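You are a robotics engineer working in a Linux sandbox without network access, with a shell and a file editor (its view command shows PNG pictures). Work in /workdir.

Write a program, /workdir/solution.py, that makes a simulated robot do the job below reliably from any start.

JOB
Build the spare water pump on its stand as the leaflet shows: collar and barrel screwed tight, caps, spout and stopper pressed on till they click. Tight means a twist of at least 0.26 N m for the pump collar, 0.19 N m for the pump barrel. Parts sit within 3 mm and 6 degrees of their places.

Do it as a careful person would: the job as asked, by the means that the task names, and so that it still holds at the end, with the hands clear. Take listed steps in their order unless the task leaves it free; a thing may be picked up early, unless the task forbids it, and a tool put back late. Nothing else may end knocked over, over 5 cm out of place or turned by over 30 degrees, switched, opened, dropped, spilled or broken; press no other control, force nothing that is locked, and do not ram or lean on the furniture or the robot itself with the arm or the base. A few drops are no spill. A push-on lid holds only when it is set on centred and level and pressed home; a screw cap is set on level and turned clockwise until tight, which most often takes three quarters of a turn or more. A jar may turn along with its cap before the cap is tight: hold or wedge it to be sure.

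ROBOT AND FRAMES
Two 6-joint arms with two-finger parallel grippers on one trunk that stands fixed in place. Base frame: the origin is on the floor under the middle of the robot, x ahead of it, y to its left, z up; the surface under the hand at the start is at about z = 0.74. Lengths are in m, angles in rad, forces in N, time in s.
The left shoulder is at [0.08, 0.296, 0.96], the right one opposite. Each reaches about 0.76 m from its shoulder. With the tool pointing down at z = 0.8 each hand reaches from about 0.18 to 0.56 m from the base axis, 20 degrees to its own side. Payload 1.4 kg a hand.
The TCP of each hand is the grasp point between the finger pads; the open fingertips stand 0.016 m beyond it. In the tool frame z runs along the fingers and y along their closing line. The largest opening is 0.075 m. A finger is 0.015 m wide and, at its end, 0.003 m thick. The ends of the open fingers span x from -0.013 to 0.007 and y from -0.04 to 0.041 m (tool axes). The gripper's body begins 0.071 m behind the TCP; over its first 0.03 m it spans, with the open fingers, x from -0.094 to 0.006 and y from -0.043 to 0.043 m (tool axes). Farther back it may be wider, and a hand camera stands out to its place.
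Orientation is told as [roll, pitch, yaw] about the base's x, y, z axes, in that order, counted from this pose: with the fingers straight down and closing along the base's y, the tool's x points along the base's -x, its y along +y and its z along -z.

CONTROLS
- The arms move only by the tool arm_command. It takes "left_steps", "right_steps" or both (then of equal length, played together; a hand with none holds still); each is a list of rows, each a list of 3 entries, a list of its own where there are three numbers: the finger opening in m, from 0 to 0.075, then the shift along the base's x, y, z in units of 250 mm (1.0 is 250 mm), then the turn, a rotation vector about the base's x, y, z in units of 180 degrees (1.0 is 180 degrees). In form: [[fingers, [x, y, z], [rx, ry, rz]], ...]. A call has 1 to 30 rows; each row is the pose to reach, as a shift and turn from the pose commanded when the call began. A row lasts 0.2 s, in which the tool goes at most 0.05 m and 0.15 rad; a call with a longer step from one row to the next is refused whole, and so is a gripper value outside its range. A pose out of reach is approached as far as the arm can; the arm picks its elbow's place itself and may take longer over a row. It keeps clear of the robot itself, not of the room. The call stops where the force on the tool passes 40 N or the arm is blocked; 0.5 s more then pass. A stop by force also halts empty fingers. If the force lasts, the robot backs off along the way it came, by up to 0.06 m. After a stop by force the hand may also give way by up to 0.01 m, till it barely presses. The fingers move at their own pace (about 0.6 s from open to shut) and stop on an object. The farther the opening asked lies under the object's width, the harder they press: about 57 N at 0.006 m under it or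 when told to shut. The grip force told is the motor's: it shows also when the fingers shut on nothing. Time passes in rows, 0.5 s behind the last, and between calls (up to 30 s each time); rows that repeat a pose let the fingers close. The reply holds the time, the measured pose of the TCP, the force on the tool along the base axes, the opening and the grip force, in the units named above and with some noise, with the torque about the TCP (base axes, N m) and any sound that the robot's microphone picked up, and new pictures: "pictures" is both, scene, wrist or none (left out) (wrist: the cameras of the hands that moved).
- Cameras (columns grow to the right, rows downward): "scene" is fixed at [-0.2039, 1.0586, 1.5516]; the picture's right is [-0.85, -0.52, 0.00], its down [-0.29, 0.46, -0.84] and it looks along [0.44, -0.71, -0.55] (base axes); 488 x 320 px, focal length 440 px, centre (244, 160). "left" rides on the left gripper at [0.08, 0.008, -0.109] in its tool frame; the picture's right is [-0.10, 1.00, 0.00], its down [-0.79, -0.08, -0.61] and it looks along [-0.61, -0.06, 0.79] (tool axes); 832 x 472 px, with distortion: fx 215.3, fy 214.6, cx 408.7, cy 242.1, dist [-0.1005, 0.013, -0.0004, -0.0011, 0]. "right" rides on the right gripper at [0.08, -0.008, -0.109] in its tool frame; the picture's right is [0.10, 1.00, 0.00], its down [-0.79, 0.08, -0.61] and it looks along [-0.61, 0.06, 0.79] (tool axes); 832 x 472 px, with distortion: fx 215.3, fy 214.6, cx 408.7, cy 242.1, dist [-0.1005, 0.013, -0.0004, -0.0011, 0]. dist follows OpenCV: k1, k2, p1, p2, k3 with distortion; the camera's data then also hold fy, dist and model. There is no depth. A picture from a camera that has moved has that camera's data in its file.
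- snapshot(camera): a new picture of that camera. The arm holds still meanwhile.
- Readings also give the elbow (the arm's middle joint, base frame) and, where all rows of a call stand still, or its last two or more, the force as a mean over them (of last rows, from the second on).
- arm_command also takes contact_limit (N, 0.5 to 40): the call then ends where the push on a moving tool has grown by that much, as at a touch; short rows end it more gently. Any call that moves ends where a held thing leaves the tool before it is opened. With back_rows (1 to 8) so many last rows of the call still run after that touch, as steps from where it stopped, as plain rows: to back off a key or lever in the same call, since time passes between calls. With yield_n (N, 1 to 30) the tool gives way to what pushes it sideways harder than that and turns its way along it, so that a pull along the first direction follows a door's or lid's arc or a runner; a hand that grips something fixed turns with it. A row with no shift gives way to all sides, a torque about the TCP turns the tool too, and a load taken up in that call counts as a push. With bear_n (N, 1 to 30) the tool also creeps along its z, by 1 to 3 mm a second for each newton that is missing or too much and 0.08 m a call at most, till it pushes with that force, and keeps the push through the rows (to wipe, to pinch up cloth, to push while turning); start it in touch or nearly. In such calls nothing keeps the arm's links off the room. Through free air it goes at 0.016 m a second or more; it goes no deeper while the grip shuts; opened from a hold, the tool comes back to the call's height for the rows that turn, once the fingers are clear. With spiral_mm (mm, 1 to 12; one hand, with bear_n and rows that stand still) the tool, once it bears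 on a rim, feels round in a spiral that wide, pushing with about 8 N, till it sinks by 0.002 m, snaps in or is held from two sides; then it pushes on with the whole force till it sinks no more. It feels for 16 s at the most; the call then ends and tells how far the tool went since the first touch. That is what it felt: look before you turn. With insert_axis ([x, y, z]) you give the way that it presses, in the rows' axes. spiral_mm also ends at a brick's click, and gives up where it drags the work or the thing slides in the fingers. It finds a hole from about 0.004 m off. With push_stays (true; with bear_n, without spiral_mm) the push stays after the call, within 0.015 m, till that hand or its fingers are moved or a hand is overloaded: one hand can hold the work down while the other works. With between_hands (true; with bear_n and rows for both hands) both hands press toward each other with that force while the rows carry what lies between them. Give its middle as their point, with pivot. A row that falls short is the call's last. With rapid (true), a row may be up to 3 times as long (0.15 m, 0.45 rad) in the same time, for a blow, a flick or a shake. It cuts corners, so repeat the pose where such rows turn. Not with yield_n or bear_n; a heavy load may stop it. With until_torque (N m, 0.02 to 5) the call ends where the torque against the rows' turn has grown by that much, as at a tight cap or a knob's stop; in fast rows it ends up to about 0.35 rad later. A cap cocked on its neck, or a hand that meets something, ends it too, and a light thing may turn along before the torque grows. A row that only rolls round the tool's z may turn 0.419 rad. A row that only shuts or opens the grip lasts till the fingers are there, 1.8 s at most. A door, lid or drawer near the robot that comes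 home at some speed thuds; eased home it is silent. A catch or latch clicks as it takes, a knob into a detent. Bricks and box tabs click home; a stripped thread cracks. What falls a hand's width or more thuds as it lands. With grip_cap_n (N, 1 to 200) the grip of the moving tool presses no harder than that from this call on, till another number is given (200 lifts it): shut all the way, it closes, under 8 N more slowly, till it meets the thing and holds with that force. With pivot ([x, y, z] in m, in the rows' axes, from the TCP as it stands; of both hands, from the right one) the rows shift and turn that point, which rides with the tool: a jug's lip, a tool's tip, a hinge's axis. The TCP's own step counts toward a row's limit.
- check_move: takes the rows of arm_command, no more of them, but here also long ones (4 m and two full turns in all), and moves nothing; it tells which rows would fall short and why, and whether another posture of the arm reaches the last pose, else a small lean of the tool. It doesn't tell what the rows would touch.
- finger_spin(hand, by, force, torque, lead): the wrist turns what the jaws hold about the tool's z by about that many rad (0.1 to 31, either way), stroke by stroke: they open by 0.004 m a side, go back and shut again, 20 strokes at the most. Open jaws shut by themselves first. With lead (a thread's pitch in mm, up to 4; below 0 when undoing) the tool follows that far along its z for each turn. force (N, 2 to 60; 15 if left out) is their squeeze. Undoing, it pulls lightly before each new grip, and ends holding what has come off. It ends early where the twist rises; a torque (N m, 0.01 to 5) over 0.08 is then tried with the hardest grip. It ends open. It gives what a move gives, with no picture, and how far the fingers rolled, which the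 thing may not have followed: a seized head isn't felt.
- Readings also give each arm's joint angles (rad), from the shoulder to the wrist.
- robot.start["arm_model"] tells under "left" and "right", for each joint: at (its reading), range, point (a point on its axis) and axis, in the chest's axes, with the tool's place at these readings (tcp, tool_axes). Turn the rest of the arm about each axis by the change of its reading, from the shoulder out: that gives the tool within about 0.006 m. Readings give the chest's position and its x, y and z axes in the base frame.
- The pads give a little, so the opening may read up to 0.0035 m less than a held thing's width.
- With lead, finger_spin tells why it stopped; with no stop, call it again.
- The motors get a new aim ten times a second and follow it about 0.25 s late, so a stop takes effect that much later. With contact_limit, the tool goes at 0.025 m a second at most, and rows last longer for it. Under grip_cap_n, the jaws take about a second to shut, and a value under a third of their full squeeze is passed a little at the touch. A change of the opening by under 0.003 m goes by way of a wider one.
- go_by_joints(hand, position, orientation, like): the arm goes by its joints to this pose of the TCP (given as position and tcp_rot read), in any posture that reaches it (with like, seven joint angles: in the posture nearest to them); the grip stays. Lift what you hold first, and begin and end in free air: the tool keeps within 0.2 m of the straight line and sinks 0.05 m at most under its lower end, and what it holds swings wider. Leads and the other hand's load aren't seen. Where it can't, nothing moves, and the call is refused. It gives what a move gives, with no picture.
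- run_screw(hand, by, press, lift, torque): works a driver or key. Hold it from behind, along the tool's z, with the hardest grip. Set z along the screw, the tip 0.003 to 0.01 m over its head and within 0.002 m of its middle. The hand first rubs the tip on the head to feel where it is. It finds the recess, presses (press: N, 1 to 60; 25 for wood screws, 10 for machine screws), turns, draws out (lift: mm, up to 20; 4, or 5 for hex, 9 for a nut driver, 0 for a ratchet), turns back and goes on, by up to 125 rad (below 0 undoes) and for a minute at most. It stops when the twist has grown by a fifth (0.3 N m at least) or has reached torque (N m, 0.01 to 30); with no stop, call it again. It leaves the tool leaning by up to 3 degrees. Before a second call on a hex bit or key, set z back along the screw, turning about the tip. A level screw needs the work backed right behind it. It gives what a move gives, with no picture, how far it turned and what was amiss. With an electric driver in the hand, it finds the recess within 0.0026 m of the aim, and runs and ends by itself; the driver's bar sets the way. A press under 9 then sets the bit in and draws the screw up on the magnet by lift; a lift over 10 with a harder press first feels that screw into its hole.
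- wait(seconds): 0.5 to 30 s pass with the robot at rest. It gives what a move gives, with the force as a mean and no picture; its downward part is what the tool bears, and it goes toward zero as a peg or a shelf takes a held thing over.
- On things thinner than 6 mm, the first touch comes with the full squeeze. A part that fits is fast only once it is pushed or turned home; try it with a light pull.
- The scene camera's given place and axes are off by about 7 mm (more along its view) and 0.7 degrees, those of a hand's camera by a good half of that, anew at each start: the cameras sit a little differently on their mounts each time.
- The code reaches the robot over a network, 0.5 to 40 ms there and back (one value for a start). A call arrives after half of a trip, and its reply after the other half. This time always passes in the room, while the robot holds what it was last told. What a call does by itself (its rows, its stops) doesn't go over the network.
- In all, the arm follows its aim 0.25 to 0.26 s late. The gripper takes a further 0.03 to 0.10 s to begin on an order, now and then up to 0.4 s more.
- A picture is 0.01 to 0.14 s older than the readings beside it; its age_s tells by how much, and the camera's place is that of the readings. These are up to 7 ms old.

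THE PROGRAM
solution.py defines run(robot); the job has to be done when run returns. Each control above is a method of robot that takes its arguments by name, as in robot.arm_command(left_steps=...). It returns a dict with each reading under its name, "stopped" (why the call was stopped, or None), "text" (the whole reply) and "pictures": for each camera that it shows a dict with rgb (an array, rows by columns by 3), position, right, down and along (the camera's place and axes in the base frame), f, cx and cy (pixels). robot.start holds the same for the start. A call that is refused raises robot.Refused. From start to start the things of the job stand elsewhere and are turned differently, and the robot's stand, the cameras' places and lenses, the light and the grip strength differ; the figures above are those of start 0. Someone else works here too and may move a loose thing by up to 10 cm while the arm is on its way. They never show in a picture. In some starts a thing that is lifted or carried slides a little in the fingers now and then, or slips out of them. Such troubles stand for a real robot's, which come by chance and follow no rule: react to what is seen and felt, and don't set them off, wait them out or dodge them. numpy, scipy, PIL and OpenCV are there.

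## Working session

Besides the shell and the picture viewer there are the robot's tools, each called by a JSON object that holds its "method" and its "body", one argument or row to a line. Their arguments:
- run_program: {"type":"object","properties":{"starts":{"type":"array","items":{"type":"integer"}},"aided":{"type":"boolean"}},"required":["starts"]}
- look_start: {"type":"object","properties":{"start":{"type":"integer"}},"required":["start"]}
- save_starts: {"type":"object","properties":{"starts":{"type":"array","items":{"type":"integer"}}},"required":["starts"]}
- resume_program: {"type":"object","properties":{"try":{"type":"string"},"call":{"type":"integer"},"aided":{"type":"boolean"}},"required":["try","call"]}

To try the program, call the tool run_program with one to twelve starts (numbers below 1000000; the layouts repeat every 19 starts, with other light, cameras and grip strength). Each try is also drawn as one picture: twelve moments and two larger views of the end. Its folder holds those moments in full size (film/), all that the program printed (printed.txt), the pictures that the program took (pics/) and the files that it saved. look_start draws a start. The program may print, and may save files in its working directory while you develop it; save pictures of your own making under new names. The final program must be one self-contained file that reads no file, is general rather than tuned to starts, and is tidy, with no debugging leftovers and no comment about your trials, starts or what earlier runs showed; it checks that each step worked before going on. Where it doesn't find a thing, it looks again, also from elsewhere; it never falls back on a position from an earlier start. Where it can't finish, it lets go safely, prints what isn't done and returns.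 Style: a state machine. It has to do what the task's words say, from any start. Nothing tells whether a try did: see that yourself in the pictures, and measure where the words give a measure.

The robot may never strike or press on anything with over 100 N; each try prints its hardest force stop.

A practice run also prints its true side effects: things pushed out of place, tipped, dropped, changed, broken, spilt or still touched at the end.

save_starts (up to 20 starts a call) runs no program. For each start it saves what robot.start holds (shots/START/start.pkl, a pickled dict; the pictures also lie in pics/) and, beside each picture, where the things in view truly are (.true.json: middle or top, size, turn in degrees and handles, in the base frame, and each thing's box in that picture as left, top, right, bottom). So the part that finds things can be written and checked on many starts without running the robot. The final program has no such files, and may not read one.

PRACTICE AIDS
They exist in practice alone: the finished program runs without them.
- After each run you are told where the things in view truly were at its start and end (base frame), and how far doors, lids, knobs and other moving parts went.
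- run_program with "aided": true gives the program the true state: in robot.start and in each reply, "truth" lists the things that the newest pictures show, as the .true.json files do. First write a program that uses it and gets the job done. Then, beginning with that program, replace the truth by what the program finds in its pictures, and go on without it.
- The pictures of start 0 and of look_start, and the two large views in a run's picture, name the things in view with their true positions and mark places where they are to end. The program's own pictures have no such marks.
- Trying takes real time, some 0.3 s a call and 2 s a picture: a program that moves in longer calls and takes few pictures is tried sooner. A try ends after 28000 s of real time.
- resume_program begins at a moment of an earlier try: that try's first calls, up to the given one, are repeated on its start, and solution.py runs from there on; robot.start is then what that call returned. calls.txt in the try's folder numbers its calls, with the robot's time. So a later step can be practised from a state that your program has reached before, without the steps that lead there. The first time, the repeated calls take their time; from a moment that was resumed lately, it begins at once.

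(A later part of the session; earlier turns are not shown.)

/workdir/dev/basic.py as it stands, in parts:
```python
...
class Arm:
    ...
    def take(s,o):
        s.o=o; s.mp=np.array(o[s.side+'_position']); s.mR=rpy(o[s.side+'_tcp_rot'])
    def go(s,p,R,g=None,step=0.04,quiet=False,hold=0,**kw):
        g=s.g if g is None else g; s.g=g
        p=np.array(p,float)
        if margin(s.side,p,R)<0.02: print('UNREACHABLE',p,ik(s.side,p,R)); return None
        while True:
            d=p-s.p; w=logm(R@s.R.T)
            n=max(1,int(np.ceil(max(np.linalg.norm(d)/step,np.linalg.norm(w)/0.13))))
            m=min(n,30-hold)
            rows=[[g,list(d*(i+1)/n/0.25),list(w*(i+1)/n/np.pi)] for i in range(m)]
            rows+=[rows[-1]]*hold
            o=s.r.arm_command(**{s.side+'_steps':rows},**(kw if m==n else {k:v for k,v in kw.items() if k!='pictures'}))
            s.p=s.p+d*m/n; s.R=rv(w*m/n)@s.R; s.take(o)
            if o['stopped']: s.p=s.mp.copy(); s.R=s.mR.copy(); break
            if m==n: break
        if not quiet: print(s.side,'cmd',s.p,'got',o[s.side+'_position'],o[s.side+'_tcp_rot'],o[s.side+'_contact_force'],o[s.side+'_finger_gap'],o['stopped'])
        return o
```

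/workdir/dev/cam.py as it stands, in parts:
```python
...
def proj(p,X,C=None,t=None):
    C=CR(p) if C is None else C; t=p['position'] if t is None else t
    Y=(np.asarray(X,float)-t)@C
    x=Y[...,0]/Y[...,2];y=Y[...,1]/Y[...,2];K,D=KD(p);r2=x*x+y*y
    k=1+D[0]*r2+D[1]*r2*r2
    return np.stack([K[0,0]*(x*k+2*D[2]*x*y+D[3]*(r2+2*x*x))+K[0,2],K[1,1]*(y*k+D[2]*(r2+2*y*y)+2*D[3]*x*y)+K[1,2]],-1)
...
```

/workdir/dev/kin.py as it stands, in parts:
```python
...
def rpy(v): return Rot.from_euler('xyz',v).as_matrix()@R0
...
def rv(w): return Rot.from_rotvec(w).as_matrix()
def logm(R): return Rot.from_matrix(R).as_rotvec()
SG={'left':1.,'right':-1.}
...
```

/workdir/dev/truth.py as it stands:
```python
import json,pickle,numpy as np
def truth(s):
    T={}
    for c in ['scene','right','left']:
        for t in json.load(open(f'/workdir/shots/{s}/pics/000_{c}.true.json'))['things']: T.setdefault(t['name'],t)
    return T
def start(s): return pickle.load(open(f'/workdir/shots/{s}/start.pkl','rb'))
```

```bash
cd /workdir; cat > dev/fitter.py <<'E'
import numpy as np, cv2
from kin import *
def T_(R=None,t=(0,0,0)):
    T=np.eye(4); T[:3,:3]=np.eye(3) if R is None else R; T[:3,3]=t; return T
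def inv(T): return T_(T[:3,:3].T,-T[:3,:3].T@T[:3,3])
def app(T,P): return P@T[:3,:3].T+T[:3,3]
def Rz(a): return rv([0,0,a])
def zto(d):
    d=np.array(d,float);d/=np.linalg.norm(d);w=np.cross([0,0,1.],d);s=np.linalg.norm(w)
    return rv(w/s*np.arctan2(s,d[2])) if s>1e-9 else (np.eye(3) if d[2]>0 else rv([np.pi,0,0]))
class View:
    def __init__(s,p):
        s.rgb=p['rgb']; s.img=p['rgb'].astype(np.float32); s.f=np.array([p['f'],p.get('fy',p['f'])]); s.c=np.array([p['cx'],p['cy']]); s.d=np.array(p.get('dist',np.zeros(5)),float)
        C=np.column_stack([p['right'],p['down'],p['along']]); u,_,vt=np.linalg.svd(C); s.T=T_(u@vt,p['position']); s.T0=s.T.copy()
    def pc(s,Y):
        z=np.maximum(Y[...,2],1e-3);x=Y[...,0]/z;y=Y[...,1]/z;r2=x*x+y*y;D=s.d;k=1+D[0]*r2+D[1]*r2*r2
        return np.stack([x*k+2*D[2]*x*y+D[3]*(r2+2*x*x),y*k+D[2]*(r2+2*y*y)+2*D[3]*x*y],-1)*s.f+s.c
    def px(s,P): return s.pc(app(inv(s.T),P))
    def sample(s,uv,img=None):
        uv=uv.astype(np.float32)
        return cv2.remap(s.img if img is None else img,uv[...,0],uv[...,1],cv2.INTER_CUBIC,borderMode=cv2.BORDER_REPLICATE)
class Lathe:
    """profile runs from the foot's inside, outward, up and back in (counter-clockwise in r,z)"""
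    def __init__(s,prof,T=None,rims=True,skip=()):
        s.v=np.array(prof,float)/1000; s.T=np.eye(4) if T is None else T; s.rims=rims; s.skip=skip
    def points(s,idx):
        i,f,th=idx[:,0].astype(int),idx[:,1:2],idx[:,2]
        v=s.v[i]*(1-f)+s.v[(i+1)%len(s.v)]*f
        return app(s.T,np.column_stack([v[:,0]*np.cos(th),v[:,0]*np.sin(th),v[:,1]]))
    def contour(s,cam,step):
        c=app(inv(s.T),cam);rho=np.hypot(c[0],c[1]);al=np.arctan2(c[1],c[0]);v=s.v;e=np.roll(v,-1,0)-v;L=np.linalg.norm(e,axis=1)+1e-12
        n=np.column_stack([e[:,1],-e[:,0]])/L[:,None];idx=[];tan=[];kind=[]
        for i in range(len(v)):
            r,z=v[i];turn=np.arctan2(e[i-1,0]*e[i,1]-e[i-1,1]*e[i,0],e[i-1]@e[i])
            if s.rims and r>1e-4 and turn>0.05 and i not in s.skip:
                th=np.linspace(0,2*np.pi,max(12,int(2*np.pi*r/step)),endpoint=False)
                fa,fb=[n[k,0]*(rho*np.cos(th-al)-r)+n[k,1]*(c[2]-z)>0 for k in (i-1,i)]
                ok=(fa!=fb)|(fa&fb&(turn>1.2));t=th[ok]
                idx.append(np.column_stack([np.full(len(t),i),0*t,t]));tan.append(np.column_stack([-np.sin(t),np.cos(t),0*t]));kind.append((fa!=fb)[ok])
            if n[i,0]>0.1 and L[i]>0.5*step:
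                q=(n[i,0]*r+n[i,1]*(z-c[2]))/(n[i,0]*rho+1e-12)
                if abs(q)<1:
                    m=max(1,int(L[i]/step));f=(np.arange(m)+.5)/m
                    for t in (al+np.arccos(q),al-np.arccos(q)):
                        idx.append(np.column_stack([np.full(m,i),f,np.full(m,t)]));tan.append(np.tile(np.array([e[i,0]*np.cos(t),e[i,0]*np.sin(t),e[i,1]])/L[i],(m,1)));kind.append(np.ones(m,bool))
        if not idx: return np.zeros((0,3)),np.zeros((0,3)),np.zeros(0,bool)
        return np.vstack(idx),np.vstack(tan)@s.T[:3,:3].T,np.concatenate(kind)
    def hits(s,P,D,eps):
        """distance along each ray to the first surface beyond eps"""
        Ti=inv(s.T);P=app(Ti,P);D=D@Ti[:3,:3].T;v=s.v;e=np.roll(v,-1,0)-v;best=np.full(len(P),np.inf)
        a2=D[:,0]**2+D[:,1]**2;b2=P[:,0]*D[:,0]+P[:,1]*D[:,1];c2=P[:,0]**2+P[:,1]**2
        with np.errstate(all='ignore'):
            for (r,z),(dr,dz) in zip(v,e):
                if r<1e-6 and r+dr<1e-6: continue
                if abs(dz)<1e-6:
                    t=(z-P[:,2])/D[:,2];rr=np.sqrt(a2*t*t+2*b2*t+c2);ok=(t>eps)&((rr-r)*(rr-r-dr)<0);best=np.where(ok,np.minimum(best,t),best)
                else:
                    k=dr/dz;u=r+k*(P[:,2]-z);w=k*D[:,2];A=a2-w*w;B=b2-u*w;C=c2-u*u;S=np.sqrt(B*B-A*C)
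                    for t in ((-B-S)/A,(-B+S)/A):
                        f=(P[:,2]+t*D[:,2]-z)/dz;ok=(t>eps)&(f>0)&(f<1);best=np.where(ok,np.minimum(best,t),best)
        return best
class Slab:
    def __init__(s,x,y,z0,z1): s.v=np.array([[x,y],[z0,z1]],float)/1000; s.T=np.eye(4)
    def points(s,idx):
        return np.column_stack([idx[:,0]*s.v[0,0],idx[:,1]*s.v[0,1],s.v[1,0]+idx[:,2]*(s.v[1,1]-s.v[1,0])])
    def contour(s,cam,step):
        idx=[];tan=[]
        for ax in (0,1):
            for sg in (-1,1):
                m=int(2*s.v[0,1-ax]/step/3);a=np.zeros((m,3));a[:,ax]=sg;a[:,1-ax]=np.linspace(-.95,.95,m);a[:,2]=cam[ax]*sg<s.v[0,ax]
                idx.append(a);tan.append(np.tile(np.eye(3)[1-ax],(m,1)))
        idx=np.vstack(idx);return idx,np.vstack(tan),idx[:,2]>0
    def hits(s,P,D,eps): return np.full(len(P),np.inf)
class Body:
    def __init__(s,name,prims,T): s.name=name;s.prims=prims;s.T=T
def outline(view,body,others=(),px=2.5):
    cam=view.T[:3,3];cb=app(inv(body.T),cam);step=px*max(np.linalg.norm(cb),0.1)/view.f[0]
    I=[];P=[];Tn=[];Kd=[]
    for k,pr in enumerate(body.prims):
        idx,tan,kind=pr.contour(cb,step);I.append(np.column_stack([np.full(len(idx),k),idx]));P.append(pr.points(idx));Tn.append(tan);Kd.append(kind)
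    I=np.vstack(I);P=app(body.T,np.vstack(P));Tn=np.vstack(Tn)@body.T[:3,:3].T;Kd=np.concatenate(Kd)
    D=cam-P;dist=np.linalg.norm(D,axis=1);D/=dist[:,None];ok=np.ones(len(P),bool)
    for b in [body]+[o for o in others if o is not body]:
        Ti=inv(b.T);Pb=app(Ti,P);Db=D@Ti[:3,:3].T
        if b is not body:
            t=np.clip(-((Pb-[0,0,0.03])*Db).sum(1),0,dist)
            if len(t)==0 or np.linalg.norm(Pb+t[:,None]*Db-[0,0,0.03],axis=1).min()>0.08: continue
        for pr in b.prims: ok&=pr.hits(Pb,Db,6e-4)>dist
    uv=view.px(P);t=view.px(P+1e-4*Tn)-uv;tl=np.linalg.norm(t,axis=1);t/=tl[:,None]+1e-12
    Y=app(inv(view.T),P);h,w=view.img.shape[:2]
    ok&=(Y[:,2]>0.02)&(np.hypot(Y[:,0],Y[:,1])<2.6*Y[:,2])&(uv[:,0]>6)&(uv[:,0]<w-7)&(uv[:,1]>6)&(uv[:,1]<h-7)&(tl*dist/view.f[0]>0.25e-4)
    return dict(I=I[ok],P=P[ok],uv=uv[ok],n=np.column_stack([t[ok,1],-t[ok,0]]),sil=Kd[ok])
def edges(view,o,reach):
    s=np.arange(-reach-1,reach+1.01,0.5);n=o['n'];t=np.column_stack([-n[:,1],n[:,0]])
    pr=sum(view.sample((o['uv']+k*t)[:,None]+s[None,:,None]*n[:,None]) for k in(-1,0,1))/3
    g=np.linalg.norm(pr[:,2:]-pr[:,:-2],axis=2);s=s[1:-1]
    pk=(g[:,1:-1]>=g[:,:-2])&(g[:,1:-1]>=g[:,2:]);sc=np.where(pk,np.sqrt(g[:,1:-1])*np.exp(-0.5*(s[1:-1]/(0.8*reach))**2),0)
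    j=sc.argmax(1)+1;r=np.arange(len(j));a,b,c=g[r,j-1],g[r,j],g[r,j+1]
    off=s[j]+0.25*(a-c)/np.minimum(a-2*b+c,-1e-6)
    return np.clip(off,-reach-1,reach+1),np.where(sc.max(1)>0,b,0)
def shift_search(view,o,reach):
    if not hasattr(view,'G'):
        b=cv2.GaussianBlur(view.img,(0,0),1.0);gx=cv2.Sobel(b,-1,1,0)/8;gy=cv2.Sobel(b,-1,0,1)/8
        xx,yy,xy=(gx*gx).sum(2),(gy*gy).sum(2),(gx*gy).sum(2);m=xx+yy+30
        view.G=np.pad(np.stack([(xx-yy)/m,2*xy/m],-1),((80,80),(80,80),(0,0)))
    n=o['n'];d=np.column_stack([n[:,0]**2-n[:,1]**2,2*n[:,0]*n[:,1]]).astype(np.float32);uv=np.rint(o['uv']).astype(int)+80;S=0
    for (u,v),k in zip(uv,d): S=S+view.G[v-reach:v+reach+1,u-reach:u+reach+1]@k
    S/=len(uv);j=np.unravel_index(S.argmax(),S.shape);return np.array([j[1]-reach,j[0]-reach]),S.max()
def draw(view,os_,scale=3,box=None,gain=1.5):
    im=np.clip(view.img*gain,0,255).astype(np.uint8)
    x0,y0,x1,y1=box if box is not None else (0,0,im.shape[1],im.shape[0])
    x0=max(0,int(x0));y0=max(0,int(y0));im=cv2.resize(im[y0:int(y1),x0:int(x1)],None,fx=scale,fy=scale,interpolation=cv2.INTER_CUBIC)
    for o in os_:
        for (u,v),k in zip(o['uv'],o['sil']): cv2.circle(im,(int((u-x0+.5)*scale),int((v-y0+.5)*scale)),1,(255,0,255) if k else (255,255,0),-1)
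    return im
E
cat > dev/shapes.py <<'E'
from fitter import *
P0=dict(
 stand=dict(hx=70,hy=60,bh=10,r0=21.5,zf0=62,zf1=66,rf=28,r1=23.5,ri=18.5,h=90,c=1),
 seal=dict(r=23.5,ri=12.3,h=11,t=3,rp=18),
 tube=dict(rt=7,zf0=69,zf1=72,rf=13.5,rh=10.5,ri=7.3,h=84,c=0.8),
 pin=dict(r=6.5,h=18,c=0.8),
 spring=dict(r=16.5,ri=14,h=35,c=0.8),
 bellows=dict(r=20,h=40,c=1.5),
 plunger=dict(rf=23.5,hf=8,r=16.5,h=40,c=0.8),
 collar=dict(r=28.5,h0=20,r1=24.5,ri=22,h=28,zf=19,rb=7.5,x1=38,ro1=8.5,ri1=5.8,z10=15,z11=32,x2=-39,ro2=6.5,ri2=4,z20=18,z21=34,c=1),
 vcap=dict(r=13.5,h=23,ri=2.5,c=1),
 barrel=dict(r=27.5,ri=17.3,h=50,c=1.2),
 pcap=dict(r=21.5,h=17.5,c=2.5),
 stopper=dict(r=7,h=24,hs=9,rs=3.7,c=1.2),
 board=dict(hx=410,hy=160,bh=9),
)
NAMES={'pump stand':'stand','neck seal':'seal','dip tube':'tube','valve pin':'pin','coil spring':'spring','pump bellows':'bellows','pump plunger':'plunger','pump collar':'collar','valve cap':'vcap','pump barrel':'barrel','push cap':'pcap','vent stopper':'stopper','pump board':'board'}
def make(n,p):
    from types import SimpleNamespace
    p=SimpleNamespace(**p)
    if n=='stand': return [Lathe([(p.ri,p.bh),(p.r0,p.bh),(p.r0,p.zf0),(p.rf,p.zf0),(p.rf,p.zf1),(p.r1,p.zf1),(p.r1,p.h-p.c),(p.r1-p.c,p.h),(p.ri,p.h)],skip=(0,)),Slab(p.hx,p.hy,0,p.bh)]
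    if n=='seal': return [Lathe([(p.ri,0),(p.rp-2,0),(p.rp,p.h-p.t),(p.r,p.h-p.t),(p.r,p.h),(p.ri,p.h)])]
    if n=='tube': return [Lathe([(0,0),(p.rt,0),(p.rt,p.zf0),(p.rf,p.zf0),(p.rf,p.zf1),(p.rh,p.zf1),(p.rh,p.h-p.c),(p.rh-p.c,p.h),(p.ri,p.h),(p.ri,p.h-10),(0,p.h-10)])]
    if n in('pin','bellows','pcap'): return [Lathe([(0,0),(p.r,0),(p.r,p.h-p.c),(p.r-p.c,p.h),(0,p.h)])]
    if n=='spring': return [Lathe([(p.ri,0),(p.r,0),(p.r,p.h-p.c),(p.r-p.c,p.h),(p.ri,p.h)])]
    if n=='plunger': return [Lathe([(0,0),(p.rf,0),(p.rf,p.hf),(p.r,p.hf),(p.r,p.h-p.c),(p.r-p.c,p.h),(0,p.h)])]
    if n=='collar': return [Lathe([(24,0),(p.r,0),(p.r,p.h0-p.c),(p.r-p.c,p.h0),(p.r1,p.h0),(p.r1,p.h),(p.ri,p.h),(p.ri,p.zf),(p.rb,p.zf),(p.rb,p.zf-3),(24,p.zf-3)],skip=(9,)),
        Lathe([(0,p.z10),(p.ro1,p.z10),(p.ro1,p.z11),(p.ri1,p.z11),(p.ri1,p.z10+2),(0,p.z10+2)],T_(t=[0,p.x1/1000,0])),Lathe([(0,p.z20),(p.ro2,p.z20),(p.ro2,p.z21),(p.ri2,p.z21),(p.ri2,p.z20+2),(0,p.z20+2)],T_(t=[0,p.x2/1000,0]))]
    if n=='vcap': return [Lathe([(0,0),(p.r,0),(p.r,p.h-p.c),(p.r-p.c,p.h),(p.ri,p.h),(p.ri,p.h-10),(0,p.h-10)])]
    if n=='barrel': return [Lathe([(25,0),(p.r,0),(p.r,p.h-p.c),(p.r-p.c,p.h),(p.ri,p.h),(p.ri,p.h-3),(25,p.h-3)],skip=(0,5))]
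    if n=='stopper': return [Lathe([(0,0),(p.rs,0),(p.rs,p.hs),(p.r,p.hs),(p.r,p.h-p.c),(p.r-p.c,p.h),(0,p.h)])]
    if n=='board': return [Slab(p.hx,p.hy,0,p.bh)]
def bodies(truth,P=P0):
    return {NAMES[t['name']]:Body(NAMES[t['name']],make(NAMES[t['name']],P[NAMES[t['name']]]),T_(Rz(np.radians(t['yaw'])),[*t['centre'][:2],t['foot_top_z'][0]])) for t in truth if t['name'] in NAMES}
E
cat > dev/cal1.py <<'E'
from shapes import *
from truth import *
import pickle
np.set_printoptions(precision=2,suppress=True,linewidth=200)
log=pickle.load(open('/workdir/runs/006_start0/log.pkl','rb'))+pickle.load(open('/workdir/runs/008_start0/log.pkl','rb'))
B=bodies(truth(0).values())
def gripmask(side):
    ims=np.array([o['pictures'][side]['rgb'].mean(2) for o in log if o['side']==side])
    m=(np.percentile(ims,85,axis=0)<62).astype(np.uint8);m[:190]=0
    return cv2.dilate(m,np.ones((7,7)))>0
GM={s:gripmask(s) for s in SG}
def outl(v,b):
    o=outline(v,b,B.values());uv=o['uv'].astype(int);ok=~GM[v.side][uv[:,1],uv[:,0]]
    return {k:a[ok] for k,a in o.items()}
def jac(v,P,n):
    Y=app(inv(v.T),P);u=v.pc(Y);G=np.stack([((v.pc(Y+1e-6*e)-u)*n).sum(1)/1e-6 for e in np.eye(3)],1)
    return np.hstack([-G,-np.cross(Y,G)])
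def solve(v,reaches):
    for reach in reaches:
        H=np.diag([1/0.006**2]*3+[1/0.06**2]*3);g=np.zeros(6);R=[]
        for b in B.values():
            o=outl(v,b)
            if len(o['P'])<10: continue
            r,s=edges(v,o,reach);J=jac(v,o['P'],o['n']);w=np.minimum(s/20,1)/(1+(r/(0.3*reach))**2)*(0.2 if b.name in('board','collar') else 1)
            H+=J.T@(J*w[:,None]);g+=J.T@(w*r);R.append(r)
        d=np.linalg.solve(H,g);v.T=v.T@T_(rv(d[3:]),d[:3])
    return np.median(np.abs(np.concatenate(R)))
if __name__=='__main__':
  V=[]
  for o in log:
    v=View(o['pictures'][o['side']]);v.side=o['side'];v.q=np.delete(o[v.side+'_joint angles'],2);v.name=NAMES.get(o['name'],'pcap');v.tool=T_(rpy(o[v.side+'_tcp_rot']),o[v.side+'_position'])
    # coarse: shifts of every part, then robust pose
    for it in range(2):
        P=[];U=[];W=[]
        for b in B.values():
            if b.name=='board': continue
            ol=outl(v,b)
            if len(ol['P'])<15: continue
            sh,sc=shift_search(v,ol,28 if it==0 else 10);c=ol['P'].mean(0);P.append(c);U.append(v.px(c)+sh);W.append(sc**2)
        P,U,W=map(np.array,(P,U,W))
        for k in range(10):
            J=np.vstack([jac(v,P,np.tile(e,(len(P),1))) for e in np.eye(2)]);r=(U-v.px(P));w=W/(1+(np.linalg.norm(r,axis=1)/(20 if k<3 else 3))**2);w=np.tile(w,2);r=r.T.ravel()
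            d0=inv(v.T0)@v.T;x=np.r_[d0[:3,3],logm(d0[:3,:3])];H0=np.diag([1/0.008**2]*3+[1/0.06**2]*3)
            d=np.linalg.solve(H0+J.T@(J*w[:,None]),J.T@(w*r)-H0@x);v.T=v.T@T_(rv(d[3:]),d[:3])
    m=solve(v,[4,4,3,3,2,2,2]);d=inv(v.T0)@v.T
    print(len(V),v.side,v.name,'med %.2f'%m,'dt(world)',(v.T[:3,3]-v.T0[:3,3])*1000,'dR(world)',np.degrees(logm(v.T[:3,:3]@v.T0[:3,:3].T)),v.q)
    if hasattr(v,'G'): del v.G
    V.append(v)
  pickle.dump([(v.T) for v in V],open('/workdir/dev/cal1.pkl','wb'))
  from PIL import Image
  Image.fromarray(np.vstack([draw(V[i],[outl(V[i],b) for b in B.values()],2,(0,0,832,300)) for i in (0,6,35)])).save('/workdir/v/a.png')
E
cd dev; time python3 cal1.py
```

```text
0 left stand med 0.41 dt(world) [-0.    1.35  0.32] dR(world) [-2.75  1.03  3.71] [0.37 0.68 1.3  1.14 1.56 0.01]
1 left stand med 0.47 dt(world) [ 0.46  2.23 -1.61] dR(world) [-2.98  0.71  3.64] [0.36 1.   0.75 1.38 1.56 0.01]
2 left stand med 0.50 dt(world) [0.15 1.96 1.59] dR(world) [-3.46  1.46  1.54] [0.37 0.39 1.79 0.44 1.57 0.01]
3 left stand med 0.38 dt(world) [5.98 1.81 3.95] dR(world) [-2.97 -0.1   3.06] [0.34 0.49 1.59 0.93 1.84 1.14]
4 left stand med 0.42 dt(world) [-7.88  5.4  -2.62] dR(world) [-2.15  1.55  3.17] [ 0.39  0.49  1.59  0.93  1.31 -1.15]
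5 left collar med 0.69 dt(world) [-1.17  0.3   1.64] dR(world) [-3.38 -1.59  3.76] [-0.22  0.87  1.14  1.12  1.56 -0.01]
6 left collar med 0.65 dt(world) [-3.13 -3.75 -0.83] dR(world) [-0.59 -2.36 -0.91] [-0.23  0.57  1.71  0.35  1.57 -0.01]
7 left collar med 0.66 dt(world) [2.75 3.89 5.8 ] dR(world) [-2.48 -2.53  2.39] [-0.25  0.66  1.5   0.85  1.84  1.15]
8 left collar med 0.55 dt(world) [-7.17  3.81 -3.51] dR(world) [-3.71 -0.2   3.28] [-0.21  0.67  1.49  0.85  1.3  -1.15]
9 left seal med 0.54 dt(world) [3.98 1.24 0.48] dR(world) [-3.46 -1.96  3.51] [-0.37  0.25  2.15  0.73  1.56 -0.  ]
10 left seal med 0.49 dt(world) [ 3.64  2.18 -0.64] dR(world) [-3.8  -2.02  3.39] [-0.38  0.45  1.88  0.81  1.56 -0.01]
11 left seal med 0.52 dt(world) [4.11 0.38 0.26] dR(world) [-4.28 -2.29  1.32] [-0.38 -0.01  2.49  0.15  1.57 -0.  ]
12 left seal med 0.54 dt(world) [7.93 5.03 6.93] dR(world) [-2.9  -2.77  2.65] [-0.43  0.07  2.35  0.58  1.83  1.12]
13 left seal med 0.48 dt(world) [-3.84 -0.6  -4.12] dR(world) [-3.74 -1.01  3.08] [-0.34  0.07  2.35  0.59  1.3  -1.13]
14 left tube med 0.38 dt(world) [ 0.33 -2.78 -0.44] dR(world) [-3.   -0.02  3.38] [ 0.19 -0.14  2.4   0.88  1.56 -0.  ]
15 left tube med 0.34 dt(world) [-0.09 -1.82 -0.08] dR(world) [-3.12  0.05  3.52] [ 0.19  0.09  2.17  0.88  1.56 -0.01]
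16 left tube med 0.41 dt(world) [-0.93 -2.57  1.02] dR(world) [-3.76  0.31  1.85] [ 0.19 -0.43  2.49  0.68  1.57  0.  ]
17 left tube med 0.42 dt(world) [5.58 1.3  7.08] dR(world) [-3.62 -1.05  2.93] [ 0.05 -0.36  2.4   0.98  1.75  1.03]
18 left tube med 0.39 dt(world) [-8.82  1.14 -3.74] dR(world) [-2.71  0.98  3.29] [ 0.33 -0.36  2.4   0.98  1.4  -1.05]
19 left pin med 0.33 dt(world) [ 2.83 -1.27 -0.04] dR(world) [-3.28 -1.26  3.6 ] [-0.16  0.06  2.25  0.91  1.56 -0.01]
20 left pin med 0.41 dt(world) [ 2.73 -0.53  0.34] dR(world) [-3.29 -1.07  3.63] [-0.16  0.27  2.    0.95  1.56 -0.01]
21 left pin med 0.50 dt(world) [ 1.91 -1.51  1.54] dR(world) [-4.04 -1.22  1.79] [-0.16 -0.27  2.52  0.46  1.57 -0.  ]
22 left pin med 0.42 dt(world) [7.24 4.61 7.46] dR(world) [-3.47 -2.32  2.98] [-0.28 -0.2   2.45  0.78  1.75  1.06]
23 left pin med 0.44 dt(world) [-5.82 -1.01 -3.71] dR(world) [-3.25 -0.1   3.22] [-0.03 -0.2   2.44  0.79  1.39 -1.05]
24 left spring med 0.39 dt(world) [-1.13 -1.06 -0.39] dR(world) [-2.54  0.74  3.95] [ 0.42  0.21  2.09  0.93  1.56 -0.01]
25 left spring med 0.44 dt(world) [-0.66 -0.26 -0.48] dR(world) [-2.49  0.89  3.95] [ 0.42  0.4   1.8   1.02  1.56 -0.01]
26 left spring med 0.43 dt(world) [-1.89 -0.69  1.24] dR(world) [-3.26  1.35  1.98] [ 0.42 -0.09  2.4   0.41  1.57 -0.  ]
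27 left spring med 0.44 dt(world) [4.92 1.04 5.95] dR(world) [-3.38 -0.04  2.82] [ 0.31 -0.04  2.31  0.76  1.75  1.07]
28 left spring med 0.49 dt(world) [-8.17  3.39 -2.85] dR(world) [-1.91  1.6   3.15] [ 0.52 -0.04  2.31  0.76  1.39 -1.09]
29 left vcap med 0.41 dt(world) [-2.06 -1.44 -0.7 ] dR(world) [-2.07  1.38  3.76] [ 0.59  0.38  1.84  0.99  1.56 -0.01]
30 left vcap med 0.45 dt(world) [-1.17 -0.57 -1.16] dR(world) [-1.98  1.52  3.71] [ 0.59  0.59  1.52  1.1   1.56 -0.01]
31 left vcap med 0.42 dt(world) [-3.58 -0.59  0.65] dR(world) [-2.58  1.79  1.83] [0.59 0.09 2.21 0.42 1.57 0.  ]
32 left vcap med 0.38 dt(world) [4.49 0.21 5.16] dR(world) [-2.93  0.67  2.88] [0.5  0.15 2.11 0.78 1.76 1.09]
33 left vcap med 0.43 dt(world) [-7.24  5.03 -3.67] dR(world) [-1.43  2.11  3.07] [ 0.67  0.14  2.11  0.79  1.38 -1.1 ]
34 right barrel med 0.38 dt(world) [-11.38   8.68  -4.99] dR(world) [ 1.35 -4.25  0.97] [0.67 0.92 1.04 1.16 1.56 0.01]
35 right barrel med 0.42 dt(world) [-9.16  8.51  0.72] dR(world) [ 1.05 -4.27  0.4 ] [0.67 0.6  1.64 0.39 1.56 0.01]
36 right barrel med 0.32 dt(world) [-8.44  6.66  6.08] dR(world) [ 1.11 -4.82  0.73] [ 0.69  0.7   1.41  0.9   1.31 -1.15]
37 right barrel med 0.35 dt(world) [-9.33 11.47 -0.11] dR(world) [ 1.27 -3.88  1.21] [0.64 0.71 1.41 0.9  1.84 1.15]
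38 right plunger med 0.39 dt(world) [-11.9   10.01  -6.01] dR(world) [ 1.77 -3.98  0.94] [0.88 0.89 1.12 1.12 1.58 0.01]
39 right plunger med 0.42 dt(world) [-10.71   9.94  -0.32] dR(world) [ 1.63 -4.07  0.38] [0.88 0.6  1.67 0.37 1.57 0.01]
40 right plunger med 0.44 dt(world) [-9.23  8.06  4.33] dR(world) [ 1.99 -4.52  0.77] [ 0.9   0.69  1.45  0.87  1.31 -1.15]
41 right plunger med 0.40 dt(world) [-10.34  12.79  -1.41] dR(world) [ 1.91 -3.51  1.14] [0.85 0.69 1.45 0.87 1.83 1.15]
42 right bellows med 0.32 dt(world) [-12.71  11.11  -6.89] dR(world) [ 2.21 -3.5   0.88] [1.06 0.94 1.02 1.17 1.58 0.01]
43 right bellows med 0.54 dt(world) [-12.33  11.05  -1.14] dR(world) [ 2.09 -3.56  0.44] [1.06 0.62 1.62 0.39 1.57 0.01]
44 right bellows med 0.40 dt(world) [-9.54  9.13  3.85] dR(world) [ 2.47 -3.87  0.72] [ 1.09  0.72  1.4   0.89  1.31 -1.15]
45 right bellows med 0.47 dt(world) [-12.79  13.48  -2.86] dR(world) [ 2.37 -3.1   1.21] [1.04 0.72 1.39 0.9  1.84 1.15]
46 right pcap med 0.35 dt(world) [-11.95   9.82  -4.76] dR(world) [ 1.33 -4.37  1.17] [0.7  0.56 1.69 0.88 1.58 0.  ]
47 right pcap med 0.32 dt(world) [-12.03   9.68  -5.34] dR(world) [ 1.36 -4.37  1.22] [0.7  0.78 1.32 1.03 1.58 0.01]
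48 right pcap med 0.37 dt(world) [-9.57  8.75  0.59] dR(world) [ 1.2  -4.32  0.4 ] [0.7  0.31 2.1  0.22 1.57 0.  ]
49 right pcap med 0.31 dt(world) [-8.58  6.8   5.54] dR(world) [ 1.43 -4.83  0.73] [ 0.73  0.39  1.93  0.69  1.3  -1.15]
50 right pcap med 0.38 dt(world) [-9.37 10.94 -0.59] dR(world) [ 1.49 -4.13  1.2 ] [0.67 0.39 1.93 0.69 1.84 1.15]
51 right pcap med 0.33 dt(world) [-11.14   9.15  -4.32] dR(world) [ 0.98 -4.56  1.18] [0.57 0.35 1.92 0.87 1.58 0.01]
52 right pcap med 0.41 dt(world) [-11.71   9.11  -4.4 ] dR(world) [ 0.95 -4.58  1.17] [0.57 0.56 1.61 0.97 1.58 0.01]
53 right pcap med 0.38 dt(world) [-9.36  8.28  0.98] dR(world) [ 0.78 -4.53  0.34] [0.57 0.09 2.29 0.26 1.57 0.  ]
54 right pcap med 0.29 dt(world) [-8.78  6.11  5.85] dR(world) [ 1.08 -5.04  0.87] [ 0.61  0.17  2.12  0.71  1.31 -1.14]
55 right pcap med 0.30 dt(world) [-8.69 10.16 -0.4 ] dR(world) [ 0.97 -4.43  1.13] [0.54 0.18 2.12 0.71 1.84 1.14]
56 right stopper med 0.35 dt(world) [-14.72  11.11  -7.38] dR(world) [ 2.62 -3.44  1.  ] [1.16 0.76 1.33 1.03 1.58 0.01]
57 right stopper med 0.39 dt(world) [-15.59  11.63  -8.08] dR(world) [ 2.61 -3.32  1.16] [1.17 1.06 0.81 1.26 1.58 0.01]
58 right stopper med 0.44 dt(world) [-13.67  10.79  -1.66] dR(world) [ 2.49 -3.45  0.48] [1.16 0.5  1.83 0.3  1.56 0.  ]
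59 right stopper med 0.44 dt(world) [-11.25  10.4    4.64] dR(world) [ 2.79 -3.58  0.78] [ 1.2   0.53  1.57  0.91  1.31 -1.15]
60 right stopper med 0.40 dt(world) [-14.3   14.62  -3.91] dR(world) [ 2.54 -3.    1.2 ] [1.14 0.54 1.56 0.91 1.84 1.15]
61 left stand med 0.64 dt(world) [1.99 1.66 3.62] dR(world) [-3.66  1.    1.25] [0.4  0.32 1.92 0.36 1.85 0.45]
62 left stand med 0.42 dt(world) [-3.79  0.97  0.54] dR(world) [-2.94  1.73  1.14] [ 0.34  0.31  1.93  0.35  1.29 -0.45]
63 left collar med 0.56 dt(world) [ 5.12 -3.21  3.9 ] dR(world) [-0.94  0.04  0.26] [-0.19  0.53  1.86  0.2   1.85  0.45]
64 left collar med 0.69 dt(world) [-0.77  1.28  3.02] dR(world) [-4.82  0.64  1.56] [-0.26  0.52  1.87  0.21  1.28 -0.45]
65 left tube med 0.45 dt(world) [ 0.63 -1.58  3.05] dR(world) [-4.02 -0.44  1.18] [ 0.17 -0.6   2.53  0.64  1.8   0.36]
66 left tube med 0.43 dt(world) [-4.47 -2.45 -0.89] dR(world) [-3.8   0.58  1.66] [ 0.03 -0.57  2.51  0.72  1.2  -0.61]
67 left spring med 0.46 dt(world) [-0.18 -1.46  2.63] dR(world) [-3.64  0.59  0.96] [ 0.41 -0.25  2.54  0.29  1.81  0.37]
68 left spring med 0.46 dt(world) [-5.43 -0.82  1.14] dR(world) [-2.82  1.61  1.49] [ 0.29 -0.22  2.49  0.38  1.22 -0.58]
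69 left vcap med 0.43 dt(world) [-1.11 -0.32  1.7 ] dR(world) [-3.18  1.18  1.06] [ 0.57 -0.03  2.41  0.19  1.8   0.36]
70 left vcap med 0.41 dt(world) [-6.16  0.87  0.17] dR(world) [-2.33  2.14  1.42] [ 0.48  0.    2.37  0.27  1.22 -0.56]
71 right barrel med 0.37 dt(world) [-8.9   6.55  3.66] dR(world) [ 0.79 -4.83  0.08] [ 0.64  0.53  1.79  0.27  1.29 -0.44]
72 right barrel med 0.38 dt(world) [-9.32 10.14  0.98] dR(world) [ 0.98 -4.01  0.53] [0.7  0.53 1.78 0.29 1.86 0.45]
73 right plunger med 0.50 dt(world) [-9.53  8.1   2.98] dR(world) [ 1.49 -4.5   0.16] [ 0.84  0.54  1.82  0.24  1.29 -0.44]
74 right plunger med 0.45 dt(world) [-10.3   10.94   0.06] dR(world) [ 1.64 -3.65  0.45] [0.91 0.53 1.83 0.24 1.85 0.45]
75 right bellows med 0.44 dt(world) [-11.31   9.36   2.06] dR(world) [ 2.17 -4.09  0.41] [ 1.03  0.56  1.78  0.26  1.29 -0.45]
76 right bellows med 0.44 dt(world) [-12.6   12.16  -1.44] dR(world) [ 2.04 -3.43  0.48] [1.09 0.56 1.77 0.26 1.85 0.45]
77 right pcap med 0.35 dt(world) [-9.55  7.64  4.53] dR(world) [ 0.78 -4.75  0.43] [ 0.66  0.33  2.27  0.    1.28 -0.46]
78 right pcap med 0.42 dt(world) [-8.71 10.1   0.94] dR(world) [ 1.34 -3.97  0.41] [0.74 0.33 2.26 0.02 1.86 0.46]
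79 right pcap med 0.33 dt(world) [-8.63  7.35  4.67] dR(world) [ 0.47 -4.71  0.39] [ 0.53  0.02  2.39  0.2   1.28 -0.46]
80 right pcap med 0.44 dt(world) [-8.56 10.17  1.11] dR(world) [ 0.93 -4.19  0.33] [0.62 0.02 2.39 0.2  1.87 0.47]
81 right stopper med 0.48 dt(world) [-11.48   9.31   2.06] dR(world) [ 2.57 -3.8   0.27] [ 1.13  0.41  1.95  0.23  1.29 -0.45]
82 right stopper med 0.40 dt(world) [-14.49  12.59  -1.11] dR(world) [ 2.36 -3.03  0.64] [1.2  0.41 1.96 0.23 1.86 0.45]
real	0m26.216s
user	0m24.972s
sys	0m1.299s
```

View /workdir/v/a.png

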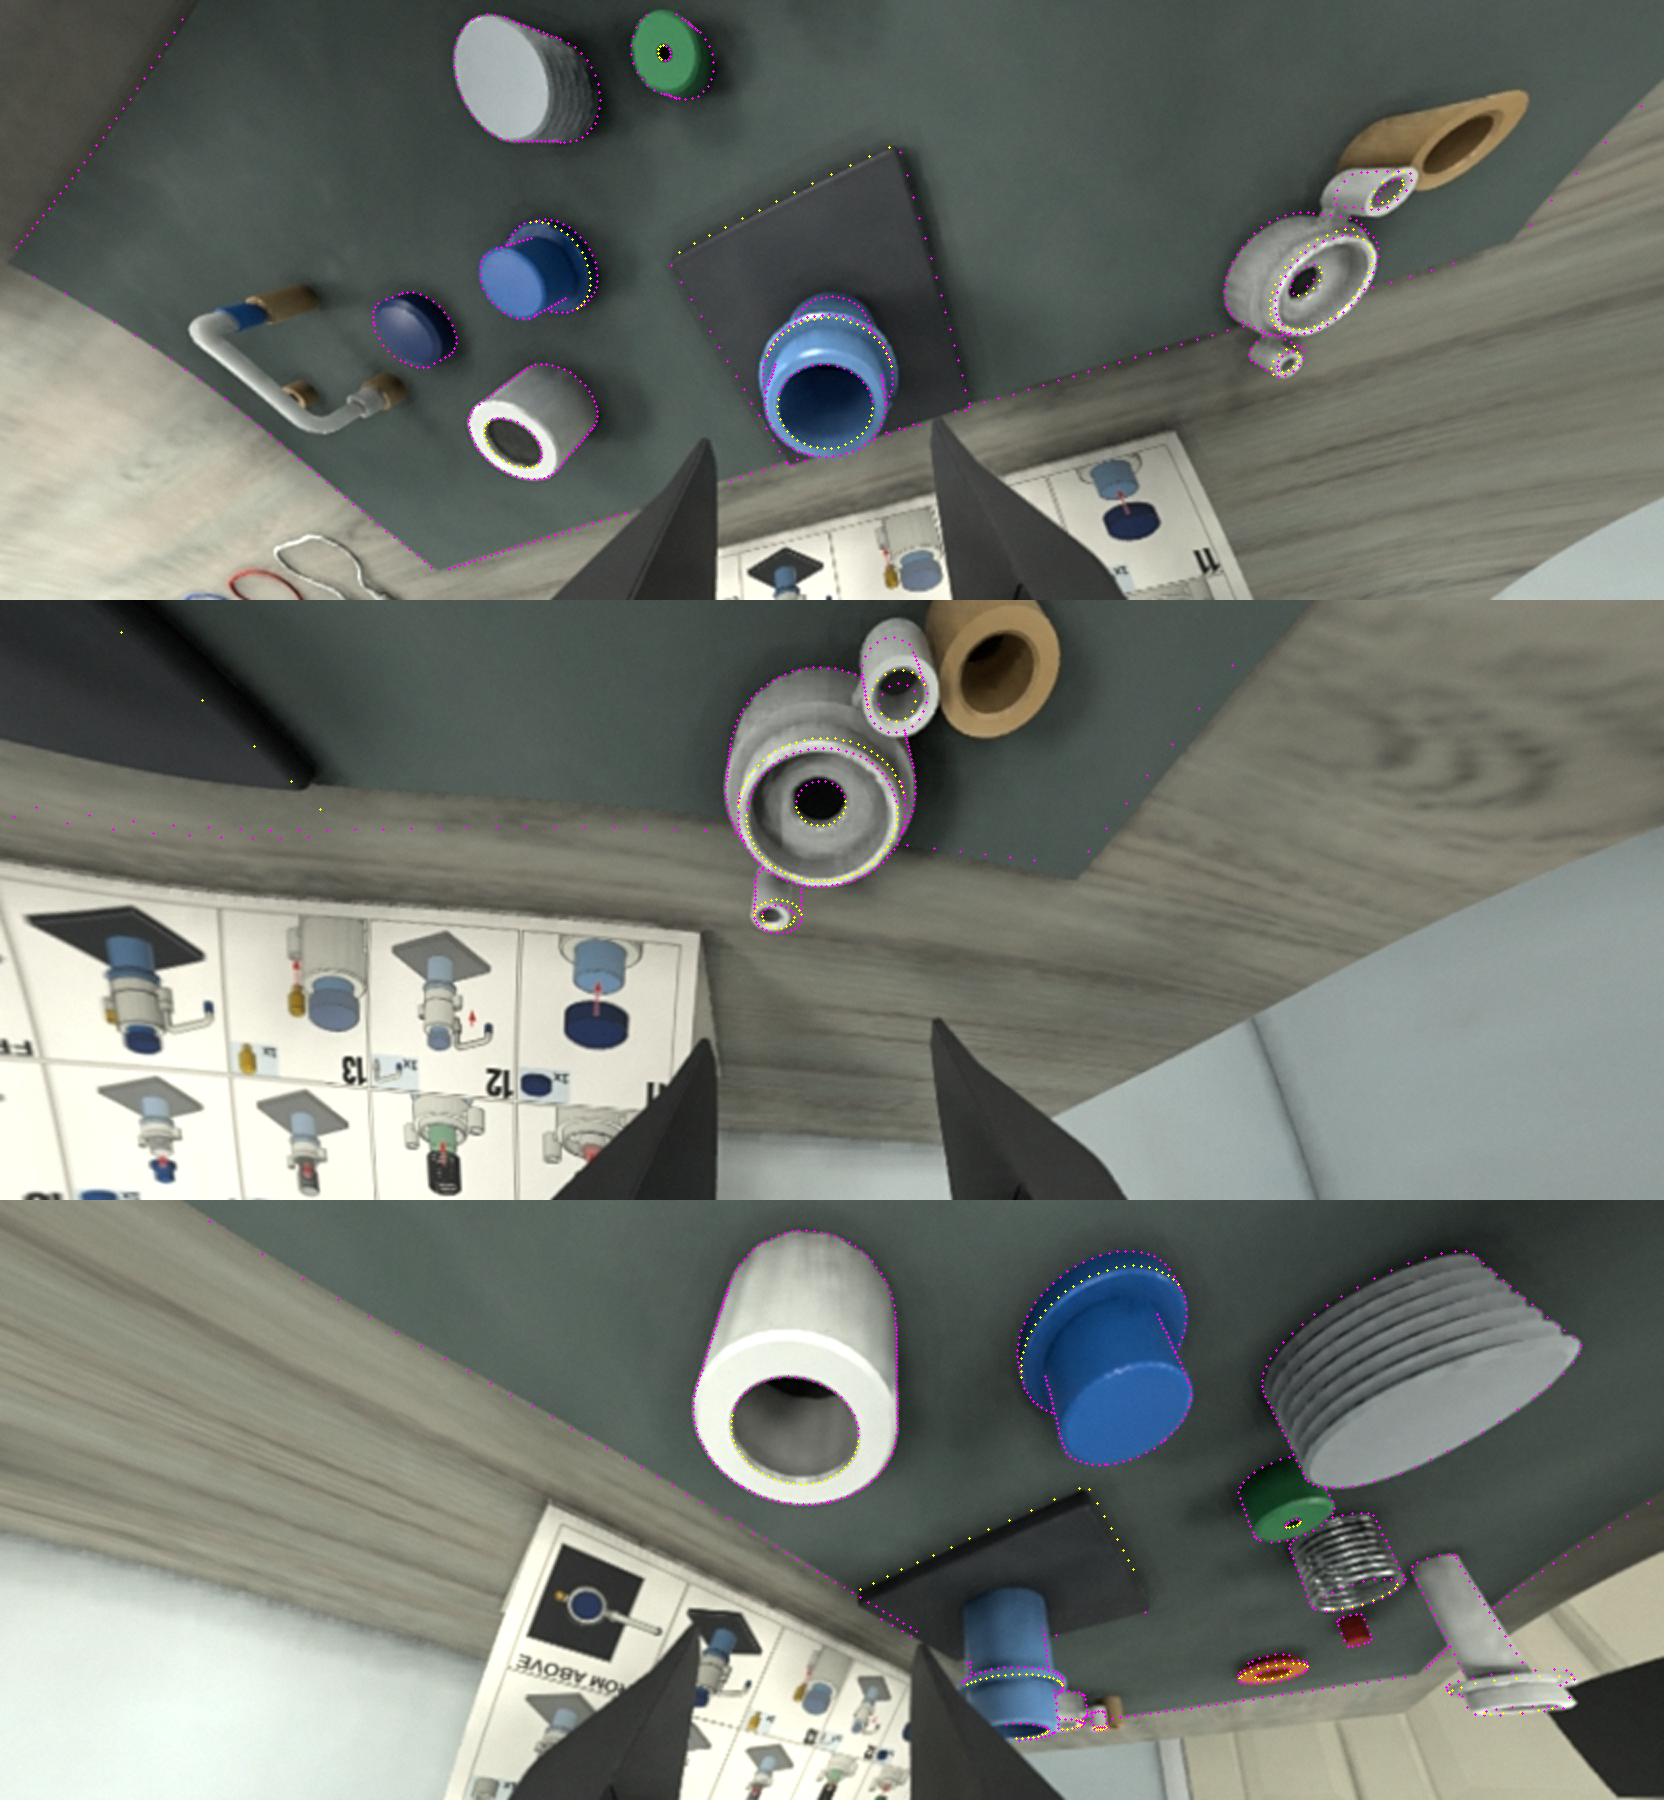

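```bash
cd /workdir/dev; sed -i 's/x1=38,ro1/x1=-38,ro1/; s/x2=-39,ro2/x2=39,ro2/' shapes.py; cat > cal2.py <<'E'
from cal1 import *
import copy,sys,os
Ts=pickle.load(open('cal1.pkl','rb'));V=[]
for o,T in zip(log,Ts):
    v=View(o['pictures'][o['side']]);v.side=o['side'];v.T=T;v.q=np.delete(o[v.side+'_joint angles'],2);v.tool=T_(rpy(o[v.side+'_tcp_rot']),o[v.side+'_position']);V.append(v)
for i in (6,63,64,5,7,8):  # re-seed collar views
    j={6:11,63:67,64:68,5:9,7:12,8:13}[i]; V[i].T=V[i].T0@inv(V[j].T0)@V[j].T
P=copy.deepcopy(P0);B0={n:b.T.copy() for n,b in B.items()}
names=list(B);idx={};N=6*len(V)
for n in names: idx[n]=N;N+=3+len(P[n])
for it,reach in enumerate([4,4,3,3,3,2,2,2,1.5,1.5,1.5]):
    H=np.zeros((N,N));g=np.zeros(N);R=[]
    pert={n:[make(n,{**P[n],k:P[n][k]+0.01}) for k in P[n]] for n in names}
    for vi,v in enumerate(V):
        H[6*vi:6*vi+6,6*vi:6*vi+6]+=np.diag([1/0.01**2]*3+[1/0.1**2]*3)
        for n,b in B.items():
            o=outl(v,b)
            if len(o['P'])<10: continue
            r,s=edges(v,o,reach);Jc=jac(v,o['P'],o['n']);G=-Jc[:,:3]@v.T[:3,:3].T
            w=np.minimum(s/20,1)/(1+(r/(0.3*reach))**2)*0.2*np.where(np.abs(o['uv'][:,0]-410)>300,0.2,1)
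            Jb=[G[:,0],G[:,1],(G*np.cross([0,0,1.],o['P']-b.T[:3,3])).sum(1)]
            for pp in pert[n]:
                Q=np.zeros_like(o['P'])
                for k,pr in enumerate(pp):
                    m=o['I'][:,0]==k;Q[m]=pr.points(o['I'][m,1:])
                Jb.append((G*(app(b.T,Q)-o['P'])).sum(1)/0.01)
            J=np.hstack([Jc,np.array(Jb).T]);ii=np.r_[6*vi:6*vi+6,idx[n]:idx[n]+len(Jb)]
            H[np.ix_(ii,ii)]+=J.T@(J*w[:,None]);g[ii]+=J.T@(w*r);R.append(r)
    for n,b in B.items():
        i=idx[n];d=np.r_[(b.T-B0[n])[:2,3],logm(b.T[:3,:3]@B0[n][:3,:3].T)[2],[P[n][k]-P0[n][k] for k in P[n]]]
        w=1/np.r_[0.0003,0.0003,0.005,[0.01 if n=='board' and k!='bh' else 0.2 if k in('hx','hy') else 0.4 if k=='c' else 2 for k in P[n]]]**2
        ii=np.arange(i,i+len(d));H[ii,ii]+=w;g[ii]-=w*d
    d=np.linalg.solve(H,g)
    for vi,v in enumerate(V): v.T=v.T@T_(rv(d[6*vi+3:6*vi+6]),d[6*vi:6*vi+3])
    for n,b in B.items():
        i=idx[n];b.T[:2,3]+=d[i:i+2];b.T[:3,:3]=Rz(d[i+2])@b.T[:3,:3]
        for j,k in enumerate(P[n]): P[n][k]+=d[i+3+j]
        b.prims=make(n,P[n])
    print(it,np.median(np.abs(np.concatenate(R))),flush=True)
for n in names: print(n,(B[n].T-B0[n])[:2,3]*1000,{k:round(float(x),2) for k,x in P[n].items()})
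pickle.dump(dict(P=P,B={n:b.T for n,b in B.items()},V=[dict(T=v.T,T0=v.T0,q=v.q,side=v.side,tool=v.tool) for v in V]),open('cal2.pkl','wb'))
from PIL import Image
W=Image.new('RGB',(1800,1800));k=0
for i,n in ((0,'stand'),(61,'stand'),(6,'collar'),(63,'collar'),(7,'collar'),(16,'tube'),(66,'tube'),(73,'plunger'),(82,'stopper')):
    o=outl(V[i],B[n]);o2=o['uv'] if n!='stand' else o['uv'][o['I'][:,0]==0];c=(o2.min(0)+o2.max(0))/2;h=np.ptp(o2,axis=0).max()/2+8
    W.paste(Image.fromarray(draw(V[i],[o],300/h,(c[0]-h,c[1]-h,c[0]+h,c[1]+h),1.2)),(600*(k%3),600*(k//3)));k+=1
W.save('/workdir/v/a.png')
E
time python3 cal2.py
```

```text
0 0.47803152073174715
1 0.313387006521225
2 0.2869829088449478
3 0.27374812960624695
4 0.26740486919879913
5 0.2551114484667778
6 0.2474186047911644
7 0.24350199848413467
8 0.23968374729156494
9 0.23778417706489563
10 0.23663896322250366
stand [0.02 0.09] {'hx': 69.33, 'hy': 59.5, 'bh': 10.49, 'r0': 23.93, 'zf0': 61.88, 'zf1': 66.87, 'rf': 29.39, 'r1': 23.98, 'ri': 18.8, 'h': 89.33, 'c': 1.2}
seal [-0.31  0.06] {'r': 23.74, 'ri': 12.72, 'h': 10.12, 't': 0.24, 'rp': 17.82}
tube [-0.25  0.06] {'rt': 7.57, 'zf0': 69.67, 'zf1': 69.77, 'rf': 13.69, 'rh': 10.5, 'ri': 7.16, 'h': 82.61, 'c': 0.28}
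pin [-0.21  0.  ] {'r': 6.42, 'h': 17.12, 'c': 0.85}
spring [-0.01  0.1 ] {'r': 16.13, 'ri': 14.87, 'h': 34.75, 'c': 1.21}
bellows [-0.03 -0.07] {'r': 19.85, 'h': 39.72, 'c': 1.59}
plunger [ 0.04 -0.07] {'rf': 23.59, 'hf': 8.41, 'r': 16.81, 'h': 39.3, 'c': 0.85}
collar [0.82 0.07] {'r': 28.56, 'h0': 20.25, 'r1': 23.14, 'ri': 22.62, 'h': 30.02, 'zf': 18.99, 'rb': 7.82, 'x1': -39.55, 'ro1': 8.23, 'ri1': 5.38, 'z10': 12.61, 'z11': 33.56, 'x2': 38.73, 'ro2': 6.47, 'ri2': 5.5, 'z20': 16.83, 'z21': 34.34, 'c': 0.97}
vcap [-0.15 -0.01] {'r': 13.44, 'h': 22.2, 'ri': 2.56, 'c': 1.28}
barrel [ 0.01 -0.03] {'r': 27.48, 'ri': 17.33, 'h': 49.44, 'c': 1.45}
pcap [0.12 0.02] {'r': 21.5, 'h': 14.72, 'c': 2.67}
stopper [-0.07 -0.18] {'r': 6.83, 'h': 22.82, 'hs': 8.33, 'rs': 3.39, 'c': 1.33}
board [ 0.03 -0.05] {'hx': 410.0, 'hy': 160.0, 'bh': 7.37}
real	0m31.335s
user	0m30.972s
sys	0m0.534s
```

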